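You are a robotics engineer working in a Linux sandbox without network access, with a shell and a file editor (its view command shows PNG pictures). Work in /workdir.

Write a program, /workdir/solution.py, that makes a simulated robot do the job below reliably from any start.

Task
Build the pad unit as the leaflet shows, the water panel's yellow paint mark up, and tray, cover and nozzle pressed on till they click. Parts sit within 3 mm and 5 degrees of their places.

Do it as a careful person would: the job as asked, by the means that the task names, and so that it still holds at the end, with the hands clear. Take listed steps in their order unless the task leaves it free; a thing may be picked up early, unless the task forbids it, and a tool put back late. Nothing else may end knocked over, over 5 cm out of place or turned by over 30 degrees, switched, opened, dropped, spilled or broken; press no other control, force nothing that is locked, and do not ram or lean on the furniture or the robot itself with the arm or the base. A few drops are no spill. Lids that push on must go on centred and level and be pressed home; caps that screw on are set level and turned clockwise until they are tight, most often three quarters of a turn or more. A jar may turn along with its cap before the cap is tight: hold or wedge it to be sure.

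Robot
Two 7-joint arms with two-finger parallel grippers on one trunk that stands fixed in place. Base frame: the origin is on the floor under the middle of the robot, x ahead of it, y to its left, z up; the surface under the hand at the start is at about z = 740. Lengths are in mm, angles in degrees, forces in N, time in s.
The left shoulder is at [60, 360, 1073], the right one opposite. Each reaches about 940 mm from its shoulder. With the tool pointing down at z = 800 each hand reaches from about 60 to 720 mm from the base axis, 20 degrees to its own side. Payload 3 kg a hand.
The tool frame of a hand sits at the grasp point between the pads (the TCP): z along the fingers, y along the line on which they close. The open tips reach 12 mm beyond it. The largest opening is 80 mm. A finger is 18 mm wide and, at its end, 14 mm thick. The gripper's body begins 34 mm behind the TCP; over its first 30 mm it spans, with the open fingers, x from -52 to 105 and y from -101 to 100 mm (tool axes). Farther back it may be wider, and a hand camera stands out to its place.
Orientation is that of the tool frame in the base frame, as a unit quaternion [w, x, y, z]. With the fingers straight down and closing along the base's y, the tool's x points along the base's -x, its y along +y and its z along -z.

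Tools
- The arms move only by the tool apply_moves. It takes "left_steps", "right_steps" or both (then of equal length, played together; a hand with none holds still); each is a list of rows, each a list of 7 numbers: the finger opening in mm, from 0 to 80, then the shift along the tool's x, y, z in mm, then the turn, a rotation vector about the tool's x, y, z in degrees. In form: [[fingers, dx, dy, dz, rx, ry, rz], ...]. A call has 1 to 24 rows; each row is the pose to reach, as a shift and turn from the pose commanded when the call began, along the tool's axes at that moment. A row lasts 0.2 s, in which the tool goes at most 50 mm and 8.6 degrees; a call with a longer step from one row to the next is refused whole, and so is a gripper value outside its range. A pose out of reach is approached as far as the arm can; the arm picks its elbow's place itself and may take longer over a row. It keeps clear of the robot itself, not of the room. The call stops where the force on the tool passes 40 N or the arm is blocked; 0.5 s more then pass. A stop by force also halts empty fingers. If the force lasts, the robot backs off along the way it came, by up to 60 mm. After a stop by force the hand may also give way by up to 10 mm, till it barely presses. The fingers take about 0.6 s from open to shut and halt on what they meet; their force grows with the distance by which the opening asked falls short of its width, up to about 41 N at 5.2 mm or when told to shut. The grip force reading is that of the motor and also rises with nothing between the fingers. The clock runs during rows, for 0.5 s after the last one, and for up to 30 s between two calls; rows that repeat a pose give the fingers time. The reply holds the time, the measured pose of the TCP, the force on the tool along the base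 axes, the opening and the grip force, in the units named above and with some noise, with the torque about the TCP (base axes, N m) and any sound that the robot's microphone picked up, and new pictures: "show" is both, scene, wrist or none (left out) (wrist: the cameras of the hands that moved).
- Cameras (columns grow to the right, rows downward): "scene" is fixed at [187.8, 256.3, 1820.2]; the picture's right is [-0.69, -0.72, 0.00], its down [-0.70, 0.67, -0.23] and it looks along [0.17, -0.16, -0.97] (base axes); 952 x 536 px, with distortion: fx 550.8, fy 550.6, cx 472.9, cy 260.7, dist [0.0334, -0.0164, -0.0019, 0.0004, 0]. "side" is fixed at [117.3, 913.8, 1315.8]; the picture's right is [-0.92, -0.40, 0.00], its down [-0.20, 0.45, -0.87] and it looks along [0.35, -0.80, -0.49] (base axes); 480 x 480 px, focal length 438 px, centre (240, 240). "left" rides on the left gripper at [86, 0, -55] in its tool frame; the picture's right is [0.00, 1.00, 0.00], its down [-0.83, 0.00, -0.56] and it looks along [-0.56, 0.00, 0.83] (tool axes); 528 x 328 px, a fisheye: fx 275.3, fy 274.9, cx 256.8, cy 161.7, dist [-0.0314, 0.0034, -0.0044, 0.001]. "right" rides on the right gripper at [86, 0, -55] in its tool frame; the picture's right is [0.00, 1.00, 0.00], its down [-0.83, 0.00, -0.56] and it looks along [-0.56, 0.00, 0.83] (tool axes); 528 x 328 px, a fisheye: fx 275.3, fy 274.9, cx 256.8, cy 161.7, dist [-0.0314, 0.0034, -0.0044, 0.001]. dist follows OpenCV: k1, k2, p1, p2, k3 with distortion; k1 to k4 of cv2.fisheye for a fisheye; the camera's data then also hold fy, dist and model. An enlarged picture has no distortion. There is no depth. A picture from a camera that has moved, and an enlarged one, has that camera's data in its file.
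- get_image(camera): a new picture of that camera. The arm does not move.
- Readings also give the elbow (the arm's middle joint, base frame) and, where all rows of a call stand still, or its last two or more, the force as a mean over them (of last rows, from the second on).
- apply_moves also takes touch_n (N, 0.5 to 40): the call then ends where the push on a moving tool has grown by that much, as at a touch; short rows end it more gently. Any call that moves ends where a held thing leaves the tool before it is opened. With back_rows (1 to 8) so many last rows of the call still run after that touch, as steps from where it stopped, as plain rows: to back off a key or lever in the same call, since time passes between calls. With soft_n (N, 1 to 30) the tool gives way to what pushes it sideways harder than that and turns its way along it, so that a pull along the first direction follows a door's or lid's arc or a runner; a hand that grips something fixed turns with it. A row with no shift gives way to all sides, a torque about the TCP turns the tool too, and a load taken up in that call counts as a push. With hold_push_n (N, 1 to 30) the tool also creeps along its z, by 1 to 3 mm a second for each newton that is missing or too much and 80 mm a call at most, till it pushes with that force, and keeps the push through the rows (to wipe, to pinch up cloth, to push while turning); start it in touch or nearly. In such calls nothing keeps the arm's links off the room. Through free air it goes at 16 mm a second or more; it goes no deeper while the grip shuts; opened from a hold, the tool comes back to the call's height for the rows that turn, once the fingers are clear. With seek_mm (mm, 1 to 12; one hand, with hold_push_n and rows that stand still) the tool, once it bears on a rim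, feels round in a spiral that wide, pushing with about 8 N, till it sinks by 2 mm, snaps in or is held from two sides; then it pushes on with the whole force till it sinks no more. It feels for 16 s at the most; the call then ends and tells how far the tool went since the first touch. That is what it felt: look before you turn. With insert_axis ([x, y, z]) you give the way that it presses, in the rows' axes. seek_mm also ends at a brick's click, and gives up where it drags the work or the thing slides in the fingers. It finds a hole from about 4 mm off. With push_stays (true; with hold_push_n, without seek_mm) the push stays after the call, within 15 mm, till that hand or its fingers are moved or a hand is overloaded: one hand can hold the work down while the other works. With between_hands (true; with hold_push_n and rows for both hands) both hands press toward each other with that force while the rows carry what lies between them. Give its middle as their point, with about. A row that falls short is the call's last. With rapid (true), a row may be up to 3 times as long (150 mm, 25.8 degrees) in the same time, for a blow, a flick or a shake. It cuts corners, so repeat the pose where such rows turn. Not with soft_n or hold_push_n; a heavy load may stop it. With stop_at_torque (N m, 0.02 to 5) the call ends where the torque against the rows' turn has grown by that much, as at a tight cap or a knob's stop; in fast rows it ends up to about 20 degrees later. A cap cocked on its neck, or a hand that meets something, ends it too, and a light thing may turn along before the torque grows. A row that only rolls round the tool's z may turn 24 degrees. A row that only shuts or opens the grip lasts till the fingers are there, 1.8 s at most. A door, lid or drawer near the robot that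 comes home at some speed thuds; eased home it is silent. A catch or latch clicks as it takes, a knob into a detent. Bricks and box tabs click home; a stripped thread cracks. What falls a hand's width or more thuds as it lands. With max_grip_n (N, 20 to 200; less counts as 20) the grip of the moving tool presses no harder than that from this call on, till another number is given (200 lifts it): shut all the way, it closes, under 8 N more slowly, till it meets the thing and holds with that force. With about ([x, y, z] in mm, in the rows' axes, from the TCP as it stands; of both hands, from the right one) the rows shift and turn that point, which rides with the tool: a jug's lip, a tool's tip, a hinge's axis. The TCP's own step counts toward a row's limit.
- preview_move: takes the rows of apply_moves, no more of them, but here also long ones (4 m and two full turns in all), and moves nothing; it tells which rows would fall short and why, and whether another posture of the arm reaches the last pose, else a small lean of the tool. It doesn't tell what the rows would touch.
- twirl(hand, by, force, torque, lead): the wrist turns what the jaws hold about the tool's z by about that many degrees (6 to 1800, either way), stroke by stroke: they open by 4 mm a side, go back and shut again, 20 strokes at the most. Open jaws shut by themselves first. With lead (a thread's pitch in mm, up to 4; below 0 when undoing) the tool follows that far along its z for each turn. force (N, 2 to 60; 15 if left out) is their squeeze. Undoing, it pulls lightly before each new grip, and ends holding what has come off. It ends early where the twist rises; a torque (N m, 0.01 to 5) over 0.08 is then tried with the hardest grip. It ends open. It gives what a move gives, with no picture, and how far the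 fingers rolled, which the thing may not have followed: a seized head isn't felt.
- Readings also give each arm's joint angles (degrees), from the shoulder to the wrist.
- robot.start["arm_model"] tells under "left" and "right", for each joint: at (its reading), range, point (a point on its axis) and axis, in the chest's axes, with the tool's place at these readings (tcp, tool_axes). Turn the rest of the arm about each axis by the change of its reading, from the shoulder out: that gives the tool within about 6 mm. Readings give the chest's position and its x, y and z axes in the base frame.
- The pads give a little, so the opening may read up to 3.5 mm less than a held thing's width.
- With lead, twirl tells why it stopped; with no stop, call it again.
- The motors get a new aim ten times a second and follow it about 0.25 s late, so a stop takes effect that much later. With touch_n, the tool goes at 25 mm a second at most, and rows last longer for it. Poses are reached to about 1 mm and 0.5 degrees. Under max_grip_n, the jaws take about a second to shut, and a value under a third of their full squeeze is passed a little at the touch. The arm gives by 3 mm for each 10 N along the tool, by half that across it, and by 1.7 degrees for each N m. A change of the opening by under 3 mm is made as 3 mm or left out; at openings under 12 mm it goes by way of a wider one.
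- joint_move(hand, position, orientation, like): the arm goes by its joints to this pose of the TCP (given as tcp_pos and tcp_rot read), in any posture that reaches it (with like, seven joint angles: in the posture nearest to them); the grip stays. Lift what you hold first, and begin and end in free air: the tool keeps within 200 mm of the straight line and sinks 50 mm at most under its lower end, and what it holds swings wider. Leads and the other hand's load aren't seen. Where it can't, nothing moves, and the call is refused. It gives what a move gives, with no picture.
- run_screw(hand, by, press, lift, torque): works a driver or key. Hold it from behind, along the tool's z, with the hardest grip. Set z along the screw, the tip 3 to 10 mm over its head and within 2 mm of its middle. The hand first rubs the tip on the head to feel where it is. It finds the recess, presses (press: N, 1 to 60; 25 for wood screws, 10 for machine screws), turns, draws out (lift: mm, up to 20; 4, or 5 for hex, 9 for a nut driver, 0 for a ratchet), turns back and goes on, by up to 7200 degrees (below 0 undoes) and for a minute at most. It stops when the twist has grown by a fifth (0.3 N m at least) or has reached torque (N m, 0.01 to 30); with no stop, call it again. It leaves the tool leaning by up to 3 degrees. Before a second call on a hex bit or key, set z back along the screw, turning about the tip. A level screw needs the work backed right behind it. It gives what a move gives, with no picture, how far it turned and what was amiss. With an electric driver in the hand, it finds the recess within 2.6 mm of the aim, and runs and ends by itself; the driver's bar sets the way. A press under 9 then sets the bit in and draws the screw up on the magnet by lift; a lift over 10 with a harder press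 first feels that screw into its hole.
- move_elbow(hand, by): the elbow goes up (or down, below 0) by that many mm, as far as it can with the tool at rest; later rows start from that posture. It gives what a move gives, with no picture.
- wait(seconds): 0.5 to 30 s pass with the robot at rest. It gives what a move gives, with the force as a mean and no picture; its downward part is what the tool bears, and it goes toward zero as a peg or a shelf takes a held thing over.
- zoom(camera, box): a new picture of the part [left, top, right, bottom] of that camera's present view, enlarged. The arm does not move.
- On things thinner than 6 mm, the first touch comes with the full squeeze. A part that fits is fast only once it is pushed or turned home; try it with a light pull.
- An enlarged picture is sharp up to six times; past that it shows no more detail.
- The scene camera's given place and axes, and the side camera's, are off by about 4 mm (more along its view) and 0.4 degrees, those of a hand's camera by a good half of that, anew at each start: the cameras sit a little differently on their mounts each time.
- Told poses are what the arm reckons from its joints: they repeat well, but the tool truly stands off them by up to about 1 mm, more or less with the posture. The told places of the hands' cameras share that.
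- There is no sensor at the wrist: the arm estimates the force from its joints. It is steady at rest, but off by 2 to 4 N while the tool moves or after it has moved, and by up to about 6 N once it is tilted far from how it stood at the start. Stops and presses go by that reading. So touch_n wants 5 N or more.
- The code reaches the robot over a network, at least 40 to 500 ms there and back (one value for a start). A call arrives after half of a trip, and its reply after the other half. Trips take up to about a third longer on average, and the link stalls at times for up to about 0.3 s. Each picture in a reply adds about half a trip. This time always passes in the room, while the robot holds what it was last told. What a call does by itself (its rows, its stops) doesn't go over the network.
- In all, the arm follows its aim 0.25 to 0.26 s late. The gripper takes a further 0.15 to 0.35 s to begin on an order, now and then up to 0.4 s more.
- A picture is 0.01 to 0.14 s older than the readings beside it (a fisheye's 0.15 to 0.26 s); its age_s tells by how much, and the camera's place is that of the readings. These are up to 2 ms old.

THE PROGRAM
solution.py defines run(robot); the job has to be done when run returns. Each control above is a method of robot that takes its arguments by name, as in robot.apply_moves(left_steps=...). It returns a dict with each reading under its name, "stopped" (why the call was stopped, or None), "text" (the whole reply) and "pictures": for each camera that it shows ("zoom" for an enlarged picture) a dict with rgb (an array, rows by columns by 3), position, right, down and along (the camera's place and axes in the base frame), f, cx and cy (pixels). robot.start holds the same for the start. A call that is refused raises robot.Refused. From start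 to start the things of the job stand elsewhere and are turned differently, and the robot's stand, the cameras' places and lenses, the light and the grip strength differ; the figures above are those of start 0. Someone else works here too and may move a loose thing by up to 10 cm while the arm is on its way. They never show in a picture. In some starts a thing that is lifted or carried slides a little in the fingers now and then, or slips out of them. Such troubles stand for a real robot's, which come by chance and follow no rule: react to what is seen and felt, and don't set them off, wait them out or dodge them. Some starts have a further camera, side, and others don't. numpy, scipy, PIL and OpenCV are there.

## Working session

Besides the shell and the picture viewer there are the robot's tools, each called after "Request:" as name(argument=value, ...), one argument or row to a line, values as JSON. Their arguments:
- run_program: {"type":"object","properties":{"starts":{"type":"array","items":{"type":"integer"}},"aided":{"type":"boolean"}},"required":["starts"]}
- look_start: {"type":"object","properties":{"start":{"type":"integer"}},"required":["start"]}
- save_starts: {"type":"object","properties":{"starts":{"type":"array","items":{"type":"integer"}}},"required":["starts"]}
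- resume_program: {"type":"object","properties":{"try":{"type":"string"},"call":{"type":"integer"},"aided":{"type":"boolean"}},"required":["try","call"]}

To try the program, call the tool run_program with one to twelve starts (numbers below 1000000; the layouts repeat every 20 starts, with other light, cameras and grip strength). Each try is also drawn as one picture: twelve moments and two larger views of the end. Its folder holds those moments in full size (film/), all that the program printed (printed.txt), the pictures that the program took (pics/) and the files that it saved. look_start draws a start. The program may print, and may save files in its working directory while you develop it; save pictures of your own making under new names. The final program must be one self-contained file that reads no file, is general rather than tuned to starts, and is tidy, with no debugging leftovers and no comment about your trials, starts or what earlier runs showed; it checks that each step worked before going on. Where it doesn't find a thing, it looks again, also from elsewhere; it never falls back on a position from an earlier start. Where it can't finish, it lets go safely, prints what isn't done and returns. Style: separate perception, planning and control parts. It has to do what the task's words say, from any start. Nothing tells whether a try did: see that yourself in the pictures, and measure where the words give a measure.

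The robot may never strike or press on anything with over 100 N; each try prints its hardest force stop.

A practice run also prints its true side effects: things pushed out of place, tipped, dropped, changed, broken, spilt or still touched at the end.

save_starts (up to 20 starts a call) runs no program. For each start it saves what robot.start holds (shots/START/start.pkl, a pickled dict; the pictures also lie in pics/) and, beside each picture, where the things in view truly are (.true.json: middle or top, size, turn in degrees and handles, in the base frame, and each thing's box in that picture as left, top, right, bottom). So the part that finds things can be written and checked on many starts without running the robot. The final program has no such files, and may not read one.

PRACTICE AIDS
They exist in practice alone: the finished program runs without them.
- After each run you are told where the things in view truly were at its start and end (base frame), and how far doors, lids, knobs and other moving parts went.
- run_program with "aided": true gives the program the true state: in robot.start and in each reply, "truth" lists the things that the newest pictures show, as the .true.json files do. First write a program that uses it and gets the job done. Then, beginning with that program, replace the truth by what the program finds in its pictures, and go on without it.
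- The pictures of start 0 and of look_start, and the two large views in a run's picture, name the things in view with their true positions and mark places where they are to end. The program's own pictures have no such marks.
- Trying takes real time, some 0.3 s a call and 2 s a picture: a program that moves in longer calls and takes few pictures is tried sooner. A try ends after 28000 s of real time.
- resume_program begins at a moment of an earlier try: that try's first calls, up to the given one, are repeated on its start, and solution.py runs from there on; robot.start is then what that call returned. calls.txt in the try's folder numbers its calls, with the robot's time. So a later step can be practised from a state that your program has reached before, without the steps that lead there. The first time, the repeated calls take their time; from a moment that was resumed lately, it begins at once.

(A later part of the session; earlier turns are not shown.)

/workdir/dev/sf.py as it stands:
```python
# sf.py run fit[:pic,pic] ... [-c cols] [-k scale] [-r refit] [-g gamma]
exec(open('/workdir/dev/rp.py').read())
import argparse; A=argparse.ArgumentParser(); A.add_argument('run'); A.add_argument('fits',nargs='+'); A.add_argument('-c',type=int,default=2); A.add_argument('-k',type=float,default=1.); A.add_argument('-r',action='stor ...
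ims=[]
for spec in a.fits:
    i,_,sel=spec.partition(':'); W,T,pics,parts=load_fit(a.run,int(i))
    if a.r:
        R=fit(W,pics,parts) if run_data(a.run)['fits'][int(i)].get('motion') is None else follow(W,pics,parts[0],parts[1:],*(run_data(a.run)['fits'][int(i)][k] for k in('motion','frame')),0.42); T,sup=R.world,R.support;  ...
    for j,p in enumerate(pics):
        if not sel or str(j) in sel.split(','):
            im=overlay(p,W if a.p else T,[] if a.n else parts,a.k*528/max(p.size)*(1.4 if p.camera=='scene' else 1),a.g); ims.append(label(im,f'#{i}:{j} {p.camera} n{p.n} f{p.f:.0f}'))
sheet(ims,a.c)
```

Request:
run_program(
  starts=[60,61,62,63,64,65,66,67,68,69,51,57],
  aided=true,
)

```text
start 60: the program ran to its end; ended at 544 s after 412 calls; force stops 0; side effects: none; picture: runs/030_start60/film.png
truly, at the start (base frame, mm): drain strainer middle [353.0, -117.0, 764.0], turned -45.0 degrees; short pad frame middle [429.0, 407.0, 780.0], turned -90.0 degrees; small water panel middle [430.0, -230.0, 878.0], turned -30.0 degrees; black water tray middle [323.0, 119.0, 777.0], turned 72.0 degrees; splash cover middle [455.0, 407.0, 765.0], turned 0.0 degrees; feed nozzle middle [475.0, -163.0, 762.0], turned -156.0 degrees; drain base middle [490.0, 85.0, 804.0], turned -90.0 degrees; pad kit board middle [430.0, 130.0, 761.0], turned -90.0 degrees; blue work t-shirt middle [658.0, -408.0, 788.0], its own corners (two of the hem, then the upper outer ends) [[649.0, -315.0, 749.0], [677.0, -418.0, 746.0], [528.0, -327.0, 756.0], [717.0, -339.0, 745.0]], the middle of its top edge [626.0, -517.0, 749.0], 12% lying open; pad leaflet middle [794.0, 247.0, 873.0], turned -97.0 degrees; white laundry tote middle [635.0, -416.0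, 777.0], turned -180.0 degrees
truly, at the end (base frame, mm): drain strainer middle [490.0, 86.0, 770.0], turned -15.0 degrees; short pad frame middle [491.0, 86.0, 933.0], turned -90.0 degrees; small water panel middle [490.0, 86.0, 938.0], turned -90.0 degrees; black water tray middle [491.0, 86.0, 1065.0], turned -90.0 degrees; splash cover middle [491.0, 86.0, 1096.0], turned -90.0 degrees; feed nozzle middle [491.0, 87.0, 1117.0], turned 90.0 degrees
The pad unit is built.

start 61: the program ran to its end; ended at 728 s after 465 calls; force stops 0; side effects: none; picture: runs/030_start61/film.png
truly, at the start (base frame, mm): drain strainer middle [398.0, -201.0, 764.0], turned -165.0 degrees; short pad frame middle [529.0, 357.0, 780.0], turned -90.0 degrees; small water panel middle [530.0, -280.0, 878.0], turned -35.0 degrees; black water tray middle [474.0, -12.0, 777.0], turned -97.0 degrees; splash cover middle [555.0, 357.0, 765.0], turned 0.0 degrees; feed nozzle middle [471.0, -180.0, 762.0], turned -66.0 degrees; drain base middle [590.0, 35.0, 804.0], turned -90.0 degrees; blue work t-shirt middle [758.0, -458.0, 788.0], its own corners (two of the hem, then the upper outer ends) [[749.0, -365.0, 749.0], [777.0, -469.0, 746.0], [628.0, -378.0, 756.0], [817.0, -389.0, 745.0]], the middle of its top edge [725.0, -567.0, 749.0], 12% lying open; pad kit board middle [530.0, 80.0, 761.0], turned -90.0 degrees; white laundry tote middle [735.0, -466.0, 777.0], turned -180.0 degrees; pad leaflet middle [868.0, 298.0, 873.0], turned -85.0 degrees
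truly, at the end (base frame, mm): drain strainer middle [590.0, 35.0, 770.0], turned -131.0 degrees; short pad frame middle [589.0, 35.0, 933.0], turned -90.0 degrees; small water panel middle [589.0, 34.0, 938.0], turned -90.0 degrees; black water tray middle [589.0, 35.0, 1065.0], turned -90.0 degrees; splash cover middle [589.0, 35.0, 1096.0], turned -90.0 degrees; feed nozzle middle [589.0, 35.0, 1117.0], turned 90.0 degrees
The pad unit is built.

start 62: the program ran to its end; ended at 628 s after 482 calls; force stops 0; side effects: none; picture: runs/030_start62/film.png
truly, at the start (base frame, mm): drain strainer middle [486.0, -315.0, 764.0], turned 78.0 degrees; short pad frame middle [579.0, 207.0, 780.0], turned -90.0 degrees; small water panel middle [580.0, -430.0, 878.0], turned -37.0 degrees; black water tray middle [448.0, -145.0, 777.0], turned -85.0 degrees; splash cover middle [605.0, 207.0, 765.0], turned 0.0 degrees; feed nozzle middle [565.0, -12.0, 762.0], turned 179.0 degrees; drain base middle [640.0, -115.0, 804.0], turned -90.0 degrees; pad kit board middle [580.0, -70.0, 761.0], turned -90.0 degrees; pad leaflet middle [916.0, 32.0, 873.0], turned -81.0 degrees
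truly, at the end (base frame, mm): drain strainer middle [640.0, -116.0, 770.0], turned 135.0 degrees; short pad frame middle [639.0, -116.0, 933.0], turned -90.0 degrees; small water panel middle [639.0, -116.0, 938.0], turned -90.0 degrees; black water tray middle [639.0, -116.0, 1065.0], turned -90.0 degrees; splash cover middle [639.0, -116.0, 1096.0], turned -90.0 degrees; feed nozzle middle [639.0, -116.0, 1117.0], turned -90.0 degrees
Trouble: the nozzle slipped out of the fingers.
The pad unit is built.

start 63: the program ran to its end; ended at 557 s after 409 calls; force stops 0; side effects: none; picture: runs/030_start63/film.png
truly, at the start (base frame, mm): drain strainer middle [491.0, -212.0, 764.0], turned -103.0 degrees; short pad frame middle [529.0, 357.0, 780.0], turned -90.0 degrees; small water panel middle [530.0, -280.0, 878.0], turned -32.0 degrees; black water tray middle [430.0, 35.0, 777.0], turned -90.0 degrees; splash cover middle [555.0, 357.0, 765.0], turned 0.0 degrees; feed nozzle middle [513.0, -92.0, 762.0], turned -69.0 degrees; drain base middle [590.0, 35.0, 804.0], turned -90.0 degrees; pad kit board middle [530.0, 80.0, 761.0], turned -90.0 degrees; blue work t-shirt middle [758.0, -458.0, 788.0], its own corners (two of the hem, then the upper outer ends) [[749.0, -365.0, 749.0], [777.0, -469.0, 746.0], [628.0, -378.0, 756.0], [817.0, -389.0, 745.0]], the middle of its top edge [725.0, -567.0, 749.0], 12% lying open; white laundry tote middle [735.0, -466.0, 777.0], turned -180.0 degrees; pad leaflet middle [861.0, 260.0, 873.0], turned -80.0 degrees
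truly, at the end (base frame, mm): drain strainer middle [589.0, 36.0, 770.0], turned -156.0 degrees; short pad frame middle [591.0, 34.0, 933.0], turned -90.0 degrees; small water panel middle [590.0, 34.0, 938.0], turned -90.0 degrees; black water tray middle [591.0, 34.0, 1065.0], turned -90.0 degrees; splash cover middle [591.0, 34.0, 1096.0], turned -90.0 degrees; feed nozzle middle [591.0, 34.0, 1117.0], turned 90.0 degrees
The pad unit is built.

start 64: the program ran to its end; ended at 768 s after 542 calls; force stops 0; side effects: none; picture: runs/030_start64/film.png
truly, at the start (base frame, mm): drain strainer middle [528.0, -350.0, 764.0], turned 52.0 degrees; short pad frame middle [479.0, 207.0, 780.0], turned -90.0 degrees; small water panel middle [480.0, -430.0, 878.0], turned -28.0 degrees; black water tray middle [378.0, -150.0, 777.0], turned 97.0 degrees; splash cover middle [505.0, 207.0, 765.0], turned 0.0 degrees; feed nozzle middle [466.0, -132.0, 762.0], turned 87.0 degrees; drain base middle [540.0, -115.0, 804.0], turned -90.0 degrees; pad leaflet middle [837.0, 97.0, 873.0], turned -86.0 degrees; pad kit board middle [480.0, -70.0, 761.0], turned -90.0 degrees; blue work t-shirt middle [708.0, -608.0, 788.0], its own corners (two of the hem, then the upper outer ends) [[699.0, -515.0, 749.0], [727.0, -618.0, 746.0], [578.0, -527.0, 756.0], [767.0, -539.0, 745.0]], the middle of its top edge [676.0, -717.0, 749.0], 12% lying open; white laundry tote middle [685.0, -616.0, 777.0], turned -180.0 degrees
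truly, at the end (base frame, mm): drain strainer middle [540.0, -116.0, 770.0], turned 84.0 degrees; short pad frame middle [541.0, -115.0, 933.0], turned -90.0 degrees; small water panel middle [541.0, -115.0, 938.0], turned -90.0 degrees; black water tray middle [541.0, -115.0, 1065.0], turned -90.0 degrees; splash cover middle [541.0, -115.0, 1096.0], turned -90.0 degrees; feed nozzle middle [541.0, -115.0, 1117.0], turned 90.0 degrees
The pad unit is built.

start 65: the program ran to its end; ended at 558 s after 458 calls; force stops 0; side effects: none; picture: runs/030_start65/film.png
truly, at the start (base frame, mm): drain strainer middle [414.0, -208.0, 764.0], turned 7.0 degrees; short pad frame middle [479.0, 307.0, 780.0], turned -90.0 degrees; small water panel middle [480.0, -330.0, 878.0], turned -64.0 degrees; black water tray middle [349.0, -38.0, 777.0], turned 102.0 degrees; splash cover middle [505.0, 307.0, 765.0], turned 0.0 degrees; feed nozzle middle [368.0, -265.0, 762.0], turned -73.0 degrees; pad leaflet middle [832.0, 147.0, 873.0], turned -99.0 degrees; drain base middle [540.0, -15.0, 804.0], turned -90.0 degrees; pad kit board middle [480.0, 30.0, 761.0], turned -90.0 degrees; red plug middle [574.0, 488.0, 747.0], turned -90.0 degrees; blue work t-shirt middle [708.0, -508.0, 788.0], its own corners (two of the hem, then the upper outer ends) [[699.0, -415.0, 749.0], [727.0, -519.0, 746.0], [578.0, -428.0, 756.0], [767.0, -439.0, 745.0]], the middle of its top edge [675.0, -617.0, 749.0], 12% lying open; red plug middle [574.0, 512.0, 747.0], turned -90.0 degrees; red lead middle [731.0, 500.0, 743.0]; white laundry tote middle [685.0, -516.0, 777.0], turned -180.0 degrees; yellow plug middle [574.0, 535.0, 747.0], turned -90.0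 degrees
truly, at the end (base frame, mm): drain strainer middle [540.0, -16.0, 770.0], turned 59.0 degrees; short pad frame middle [540.0, -15.0, 933.0], turned -90.0 degrees; small water panel middle [539.0, -14.0, 938.0], turned -90.0 degrees; black water tray middle [540.0, -15.0, 1065.0], turned -90.0 degrees; splash cover middle [540.0, -15.0, 1096.0], turned -90.0 degrees; feed nozzle middle [541.0, -15.0, 1117.0], turned 89.0 degrees
Trouble: the frame is no longer where it was.
The pad unit is built.

start 66: the program ran to its end; ended at 717 s after 502 calls; force stops 0; side effects: none; picture: runs/030_start66/film.png
truly, at the start (base frame, mm): drain strainer middle [298.0, -209.0, 764.0], turned -23.0 degrees; short pad frame middle [429.0, 357.0, 780.0], turned -90.0 degrees; small water panel middle [430.0, -280.0, 878.0], turned -40.0 degrees; black water tray middle [330.0, 35.0, 777.0], turned -90.0 degrees; splash cover middle [455.0, 357.0, 765.0], turned 0.0 degrees; feed nozzle middle [393.0, -139.0, 762.0], turned 38.0 degrees; pad leaflet middle [725.0, 214.0, 873.0], turned -93.0 degrees; blue work t-shirt middle [658.0, -458.0, 788.0], its own corners (two of the hem, then the upper outer ends) [[649.0, -365.0, 749.0], [677.0, -469.0, 746.0], [528.0, -378.0, 756.0], [717.0, -389.0, 745.0]], the middle of its top edge [625.0, -567.0, 749.0], 12% lying open; white laundry tote middle [635.0, -466.0, 777.0], turned -180.0 degrees; drain base middle [490.0, 35.0, 804.0], turned -90.0 degrees; pad kit board middle [430.0, 80.0, 761.0], turned -90.0 degrees
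truly, at the end (base frame, mm): drain strainer middle [491.0, 34.0, 770.0], turned -22.0 degrees; short pad frame middle [491.0, 34.0, 933.0], turned -90.0 degrees; small water panel middle [493.0, 31.0, 938.0], turned 90.0 degrees; black water tray middle [491.0, 34.0, 1065.0], turned -90.0 degrees; splash cover middle [491.0, 34.0, 1096.0], turned -90.0 degrees; feed nozzle middle [491.0, 34.0, 1117.0], turned 90.0 degrees
Trouble: joint_move was refused: it found no way there; nothing moved.
Trouble: joint_move was refused: it found no way there; nothing moved.
Trouble: joint_move was refused: it found no way there; nothing moved.
The pad unit is built.

start 67: the program ran to its end; ended at 594 s after 475 calls; force stops 0; side effects: none; picture: runs/030_start67/film.png
truly, at the start (base frame, mm): drain strainer middle [464.0, -275.0, 764.0], turned -105.0 degrees; short pad frame middle [529.0, 257.0, 780.0], turned -90.0 degrees; small water panel middle [530.0, -380.0, 878.0], turned -31.0 degrees; black water tray middle [430.0, -65.0, 777.0], turned -90.0 degrees; splash cover middle [555.0, 257.0, 765.0], turned 0.0 degrees; feed nozzle middle [560.0, -312.0, 762.0], turned -16.0 degrees; drain base middle [590.0, -65.0, 804.0], turned -90.0 degrees; pad leaflet middle [848.0, 132.0, 873.0], turned -99.0 degrees; pad kit board middle [530.0, -20.0, 761.0], turned -90.0 degrees
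truly, at the end (base frame, mm): drain strainer middle [589.0, -65.0, 770.0], turned -83.0 degrees; short pad frame middle [590.0, -66.0, 933.0], turned -90.0 degrees; small water panel middle [591.0, -66.0, 938.0], turned -90.0 degrees; black water tray middle [590.0, -66.0, 1065.0], turned -90.0 degrees; splash cover middle [590.0, -66.0, 1096.0], turned -90.0 degrees; feed nozzle middle [590.0, -66.0, 1117.0], turned 91.0 degrees
The pad unit is built.

start 68: the program ran to its end; ended at 705 s after 449 calls; force stops 0; side effects: none; picture: runs/030_start68/film.png
truly, at the start (base frame, mm): drain strainer middle [564.0, -323.0, 764.0], turned 104.0 degrees; short pad frame middle [529.0, 257.0, 780.0], turned -90.0 degrees; small water panel middle [530.0, -380.0, 878.0], turned -34.0 degrees; black water tray middle [430.0, -65.0, 777.0], turned -90.0 degrees; splash cover middle [555.0, 257.0, 765.0], turned 0.0 degrees; feed nozzle middle [473.0, -232.0, 762.0], turned 66.0 degrees; pad leaflet middle [840.0, 179.0, 873.0], turned -97.0 degrees; drain base middle [590.0, -65.0, 804.0], turned -90.0 degrees; pad kit board middle [530.0, -20.0, 761.0], turned -90.0 degrees
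truly, at the end (base frame, mm): drain strainer middle [590.0, -65.0, 770.0], turned 153.0 degrees; short pad frame middle [591.0, -65.0, 933.0], turned -90.0 degrees; small water panel middle [590.0, -65.0, 938.0], turned -90.0 degrees; black water tray middle [591.0, -65.0, 1065.0], turned -90.0 degrees; splash cover middle [591.0, -65.0, 1096.0], turned -90.0 degrees; feed nozzle middle [591.0, -65.0, 1117.0], turned 90.0 degrees
The pad unit is built.

start 69: the program ran to its end; ended at 691 s after 526 calls; force stops 0; side effects: none; picture: runs/030_start69/film.png
truly, at the start (base frame, mm): drain strainer middle [468.0, -330.0, 764.0], turned -101.0 degrees; short pad frame middle [429.0, 207.0, 780.0], turned -90.0 degrees; small water panel middle [430.0, -430.0, 878.0], turned -29.0 degrees; black water tray middle [370.0, -82.0, 777.0], turned 95.0 degrees; splash cover middle [455.0, 207.0, 765.0], turned 0.0 degrees; feed nozzle middle [316.0, -275.0, 762.0], turned 12.0 degrees; drain base middle [490.0, -115.0, 804.0], turned -90.0 degrees; pad kit board middle [430.0, -70.0, 761.0], turned -90.0 degrees; blue work t-shirt middle [658.0, -608.0, 788.0], its own corners (two of the hem, then the upper outer ends) [[649.0, -515.0, 749.0], [677.0, -618.0, 746.0], [528.0, -527.0, 756.0], [717.0, -539.0, 745.0]], the middle of its top edge [626.0, -717.0, 749.0], 12% lying open; white laundry tote middle [635.0, -616.0, 777.0], turned -180.0 degrees; pad leaflet middle [800.0, 21.0, 873.0], turned -101.0 degrees
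truly, at the end (base frame, mm): drain strainer middle [490.0, -114.0, 770.0], turned -9.0 degrees; short pad frame middle [490.0, -113.0, 933.0], turned -90.0 degrees; small water panel middle [489.0, -112.0, 938.0], turned -90.0 degrees; black water tray middle [490.0, -113.0, 1065.0], turned -90.0 degrees; splash cover middle [490.0, -113.0, 1096.0], turned -90.0 degrees; feed nozzle middle [490.0, -113.0, 1117.0], turned 90.0 degrees
Trouble: the strainer is no longer where it was.
Trouble: joint_move was refused: it found no way there; nothing moved.
Trouble: joint_move was refused: it found no way there; nothing moved.
The pad unit is built.

start 51: the program ran to its end; ended at 640 s after 476 calls; force stops 0; side effects: none; picture: runs/030_start51/film.png
truly, at the start (base frame, mm): drain strainer middle [349.0, -269.0, 764.0], turned 159.0 degrees; short pad frame middle [429.0, 307.0, 780.0], turned -90.0 degrees; small water panel middle [430.0, -330.0, 878.0], turned -41.0 degrees; black water tray middle [330.0, -15.0, 777.0], turned -90.0 degrees; splash cover middle [455.0, 307.0, 765.0], turned 0.0 degrees; feed nozzle middle [374.0, -217.0, 762.0], turned 16.0 degrees; blue work t-shirt middle [658.0, -508.0, 788.0], its own corners (two of the hem, then the upper outer ends) [[649.0, -415.0, 749.0], [677.0, -518.0, 746.0], [528.0, -427.0, 756.0], [717.0, -439.0, 745.0]], the middle of its top edge [626.0, -617.0, 749.0], 12% lying open; pad leaflet middle [781.0, 225.0, 873.0], turned -93.0 degrees; drain base middle [490.0, -15.0, 804.0], turned -90.0 degrees; white laundry tote middle [635.0, -516.0, 777.0], turned -180.0 degrees; pad kit board middle [430.0, 30.0, 761.0], turned -90.0 degrees
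truly, at the end (base frame, mm): drain strainer middle [490.0, -15.0, 770.0], turned -167.0 degrees; short pad frame middle [490.0, -13.0, 933.0], turned -90.0 degrees; small water panel middle [491.0, -13.0, 938.0], turned 90.0 degrees; black water tray middle [490.0, -13.0, 1065.0], turned -90.0 degrees; splash cover middle [490.0, -13.0, 1096.0], turned -90.0 degrees; feed nozzle middle [490.0, -13.0, 1117.0], turned 90.0 degrees
The pad unit is built.

start 57: the program ran to its end; ended at 700 s after 496 calls; force stops 0; side effects: none; picture: runs/030_start57/film.png
truly, at the start (base frame, mm): drain strainer middle [496.0, -321.0, 764.0], turned -108.0 degrees; short pad frame middle [579.0, 207.0, 780.0], turned -90.0 degrees; small water panel middle [580.0, -430.0, 878.0], turned -32.0 degrees; black water tray middle [475.0, -92.0, 777.0], turned -122.0 degrees; splash cover middle [605.0, 207.0, 765.0], turned 0.0 degrees; feed nozzle middle [617.0, -379.0, 762.0], turned -120.0 degrees; pad kit board middle [580.0, -70.0, 761.0], turned -90.0 degrees; drain base middle [640.0, -115.0, 804.0], turned -90.0 degrees
truly, at the end (base frame, mm): drain strainer middle [640.0, -115.0, 770.0], turned -50.0 degrees; short pad frame middle [640.0, -116.0, 933.0], turned -90.0 degrees; small water panel middle [641.0, -117.0, 938.0], turned -90.0 degrees; black water tray middle [640.0, -116.0, 1065.0], turned -90.0 degrees; splash cover middle [640.0, -116.0, 1096.0], turned -90.0 degrees; feed nozzle middle [640.0, -116.0, 1117.0], turned 90.0 degrees
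Trouble: the right hand fell 18 mm and 1 degrees short.
Trouble: the right hand fell 18 mm and 1 degrees short.
Trouble: the fingers closed to 0 mm on the nozzle.
Trouble: the nozzle slipped out of the fingers.
The pad unit is built.
```

```bash
cd /workdir && grep -h "END base" runs/030_*/log.txt | cut -c11-220; awk '/plan panel/{f=1} /plan tray/{f=0} f' runs/030_start66/log.txt | grep -v "distinction\|in view\| ends " | cut -c1-250
```

```text
END base [490. -14. 804.] strainer [  0.  -1. -34.] frame [  0.   1. 129.] panel [  1.   1. 134.] tray [  0.   1. 261.] cover [  0.   1. 292.] nozzle [  0.   1. 313.]
END base [ 640. -115.  804.] strainer [  0.   0. -34.] frame [  0.  -1. 129.] panel [  1.  -2. 134.] tray [  0.  -1. 261.] cover [  0.  -1. 292.] nozzle [  0.  -1. 313.]
END base [490.  85. 804.] strainer [  0.   1. -34.] frame [  1.   1. 129.] panel [  0.   1. 134.] tray [  1.   1. 261.] cover [  1.   1. 292.] nozzle [  1.   2. 313.]
END base [590.  35. 804.] strainer [  0.   0. -34.] frame [ -1.   0. 129.] panel [ -1.  -1. 134.] tray [ -1.   0. 261.] cover [ -1.   0. 292.] nozzle [ -1.   0. 313.]
END base [ 640. -115.  804.] strainer [  0.  -1. -34.] frame [ -1.  -1. 129.] panel [ -1.  -1. 134.] tray [ -1.  -1. 261.] cover [ -1.  -1. 292.] nozzle [ -1.  -1. 313.]
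END base [590.  35. 804.] strainer [ -1.   1. -34.] frame [  1.  -1. 129.] panel [  0.  -1. 134.] tray [  1.  -1. 261.] cover [  1.  -1. 292.] nozzle [  1.  -1. 313.]
END base [ 540. -115.  804.] strainer [  0.  -1. -34.] frame [  1.   0. 129.] panel [  1.   0. 134.] tray [  1.   0. 261.] cover [  1.   0. 292.] nozzle [  1.   0. 313.]
END base [540. -15. 804.] strainer [  0.  -1. -34.] frame [  0.   0. 129.] panel [ -1.   1. 134.] tray [  0.   0. 261.] cover [  0.   0. 292.] nozzle [  1.   0. 313.]
END base [490.  35. 804.] strainer [  1.  -1. -34.] frame [  1.  -1. 129.] panel [  3.  -4. 134.] tray [  1.  -1. 261.] cover [  1.  -1. 292.] nozzle [  1.  -1. 313.]
END base [590. -65. 804.] strainer [ -1.   0. -34.] frame [  0.  -1. 129.] panel [  1.  -1. 134.] tray [  0.  -1. 261.] cover [  0.  -1. 292.] nozzle [  0.  -1. 313.]
END base [590. -65. 804.] strainer [  0.   0. -34.] frame [  1.   0. 129.] panel [  0.   0. 134.] tray [  1.   0. 261.] cover [  1.   0. 292.] nozzle [  1.   0. 313.]
END base [ 490. -114.  804.] strainer [  0.   0. -34.] frame [  0.   1. 129.] panel [ -1.   2. 134.] tray [  0.   1. 261.] cover [  0.   1. 292.] nozzle [  0.   1. 313.]
159   199 plan panel ('left', '9.5', array([   0., -106.,   60.,  -69.,  -69.,  -69.]), 69, array([64., 30.,  0., 77., -0., 73., 64.]), array([ 490.,   35., 1050.]))
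162   208 follow left 3 9.3s 91.0 want [64 30  0 77  0 73 64] off 1.7
164   210 #47 follow 0.84:-0*,0.87:-3,0.87:-8 l panel 0.84 d0.8/0.2 T-B[-0.3 -1.2 -0.1] y-27.0 t90
164   210 moved by 1.2
169   218 #48 follow 0.80:-0*,0.81:-4,0.81:-9 l panel 0.80 d0.2/0.0 T-B[-0.5 -1.1 -0. ] y-27.0 t90
169   218 moved by 0.3
171   223 grip left panel 40.8 37.2 [-0.9 -0.3 -0.5]
175   228 #49 follow 0.84:-0*,0.86:-4,0.86:-11 l panel 0.84 d0.8/0.2 T-B[-1.  -0.1  1.7] y40.0 t90
179   235 follow left 4 7.6s 92.0 want [  2 -22  -1 133  90  88  69] off 0.7
181   237 #50 follow 0.83:1*,0.84:-5,0.84:-12 l panel 0.83 d0.6/0.1 T-B[0.9 2.6 1.2] y90.0 t0; frame 0.00 d0.0/0.0 T-B[-0.5  0.9  0.1] y-90.0 t0; base 0.00 d0.0/0.0 T-B[-0.5 -0.1 -0.1] y-90.0 t0
181   237 views right 88 [([-28, -157, 343], 19.4, 20.6), ([-80, -138, 343], 19.8, 20.8), ([28, -157, 343], 19.8, 21.5)]
184   243 follow right 3 6.8s 94.0 want [  39  -36    1  124   -6   56 -122] off 1.2
192   244 #51 follow 0.77:-10*,0.77:-17,0.77:-24 lrrrsss panel 0.77 d1.2/0.2 T-B[0.3 0.6 0.8] y90.0 t0; frame 0.76 d0.5/0.3 T-B[-0.4  0.4  0.1] y-90.0 t0; base 0.59 d0.2/0.1
192   244   > panel off [  0.5  -0.9 307.1  -0.   -0.4  -0.5] doubt [0.64 0.56 0.86] ('slid', array([-0.8, -0. ,  0.2, -0.2, -0. , -0.4]))
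201   252 #52 follow 0.82:11*,0.82:2,0.82:-7 lrrrsss panel 0.82 d0.5/0.2 T-B[0.3 0.8 0.1] y91.0 t0; frame 0.77 d0.7/0.0 T-B[-0.4  1.2  0.2] y-90.0 t0; base 0.66 d1.0/0.1
201   252   > panel off [ -0.5  -0.5 277.9   0.2   0.2   0.1] doubt [0.51 0.48 0.81] ('slid', array([-0.9, -0. ,  0.3, -0.2,  0.1, -0.3]))
212   272 #53 follow 0.84:11*,0.85:2,0.85:-7 lrrrsss panel 0.84 d0.5/0.1 T-B[0.7 0.9 0.6] y91.0 t0; frame 0.71 d0.1/0.0 T-B[-0.4  1.2  0.1] y-90.0 t0; base 0.56 d0.2/0.0
212   272   > panel off [  0.   -0.3 256.3  -0.1  -0.    0.1] doubt [0.48 0.48 0.81] ('slid', array([-1.1, -0.1,  0.3, -0.2,  0.1, -0.3]))
220   286 #54 follow 0.79:24*,0.80:17,0.77:4 lrrss panel 0.79 d0.8/0.2 T-B[0.8 1.5 1.1] y91.0 t0; frame 0.72 d0.2/0.1 T-B[-0.4  1.1  0.1] y-90.0 t0; base 0.75 d0.4/0.2 T-B[-0.1  0.6 -0.2] y-90.0 t0
220   286   > panel off [  0.3   0.4 110.9  -0.2  -0.2   0.3] doubt [0.56 0.92 0.97] ('slid', array([-1.4, -0. ,  0.6, -0.2,  0.1, -0.5]))
220   286 second panel ('right', '3.4', array([  0.,   0., 113., 127., 127.,   0.]), 65, array([ 42.,   5.,   0.,  87.,   0.,  88., -48.]), None)
222   293 follow right 2 6.5s 75.0 want [ 42   5   0  87   0  88 -48] off 4.9
226   294 #55 follow 0.83:11*,0.85:1,0.85:-7 lrs panel 0.83 d0.3/0.1 T-B[1.  1.3 1.3] y91.0 t0; frame 0.74 d0.4/0.1 T-B[-0.7  1.4  0.1] y-90.0 t0; base 0.70 d0.6/0.0 T-B[-0.7  0.6 -0.2] y-90.0 t0
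226   294   > panel off [  0.8  -0.  110.6  -0.2  -0.3   0.2] doubt [0.85 1.13 1.04] ('slid', array([-1.4,  0. ,  0.6, -0.2,  0.1, -0.7]))
230   305 grip right panel 40.8 36.9 [-0.3  0.3  0.2]
233   311 views left 55 [([-22, 124, 270], 23.7, 25.7), ([-277, 101, 42], 25.9, 29.2), ([-236, 0, 33], 27.1, 30.4)]
235   315 follow left 3 3.7s 49.0 want [  9 -32   0 134  53  68  92] off 0.5
241   316 #56 follow 0.83:6*,0.81:4,0.84:2 llrss panel 0.83 d4.7/1.2 T-B[ 2.1 -2.6  2. ] y91.0 t0; frame 0.71 d0.9/0.3 T-B[-1.4  1.   0.1] y-90.0 t0; base 0.63 d0.7/0.2 T-B[-1.1  0.1 -0.2] y-90.0 t0
241   316   > panel off [  2.4  -3.6 109.9  -1.3  -0.5   0.3] doubt [0.84 1.78 1.5 ] ('slid', array([-1.6,  0.1,  0.3, -0.2, -1.2, -0.2]))
248   327 #57 follow 0.79:-1*,0.79:-4,0.76:-10 lrss panel 0.79 d0.6/0.1 T-B[ 1.2 -2.4  2.2] y90.0 t1; frame 0.72 d1.5/0.1 T-B[-1.3  0.1  0.1] y-90.0 t0; base 0.66 d0.1/0.1 T-B[-1.2  0.2 -0.2] y-90.0 t0
248   327   > panel off [ 0.4 -0.5 14.7 -0.1  0.1  0. ] doubt [0.87 1.58 1.38] ('slid', array([-1.6,  0.1,  0.6, -0.2, -1.2, -0.1]))
249   332 down [ 0.4 -1.1 -1.1] False [ 0.8 -0.1  1.2]
254   334 #58 follow 0.79:9*,0.79:4,0.75:1 lrss panel 0.79 d0.5/0.1 T-B[ 0.9 -2.4  2.2] y90.0 t1; frame 0.73 d0.3/0.1 T-B[-1.2  0.2  0.1] y-90.0 t0; base 0.65 d0.4/0.0 T-B[-0.9 -0.1 -0.2] y-90.0 t0
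254   334   > panel off [ 0.1 -0.5 -1.3 -0.2 -0.1  0.1] doubt [0.84 0.91 1.13] ('slid', array([-1.5,  0.1,  0.7, -0.1, -1.1, -0.1]))
263   341 #59 follow 0.77:12*,0.82:11,0.83:5 llrrss panel 0.77 d1.4/0.4 T-B[ 1.2 -2.5  2.1] y90.0 t0; frame 0.73 d0.3/0.1 T-B[-1.1 -0.4  0. ] y-90.0 t0; base 0.67 d0.5/0.0 T-B[-0.8 -0.6 -0.3] y-90.0 t0
263   341   > FINAL False panel off [-0.7  0.8 -2.3  0.2 -0.1  0.1] doubt [0.68 0.59 0.81]
266   350 follow left 2 8.7s 119.0 want [-28 -32   0 131   0  81 -28] off 0.1
268   355 follow right 2 5.1s 64.0 want [-28 -32   0 131   0  81 -28] off 0.2
271   358 #60 follow 0.87:6*,0.87:6,0.87:1 s cover 0.87 d0.8/0.3 T-B[-1.4 -0.1  0. ] y0.0 t0
272   358 #61 follow 0.77:-1*,0.75:-4,0.76:-8 s tray 0.77 d0.7/0.2 T-B[-0.3 -0.7 -0.8] y-90.0 t0
273   358 #62 follow 0.78:-1*,0.82:-4,0.82:-10 s nozzle 0.78 d0.6/0.1 T-B[-0.2 -0.9  0. ] y38.0 t90
```

```bash
cd /workdir && export OMP_NUM_THREADS=1; python dev/sf.py 030_start66 55:0,1,2 56:0,1,2,3 57:0,1 -c 3 -k 1.0
```

```text
(no output)
```

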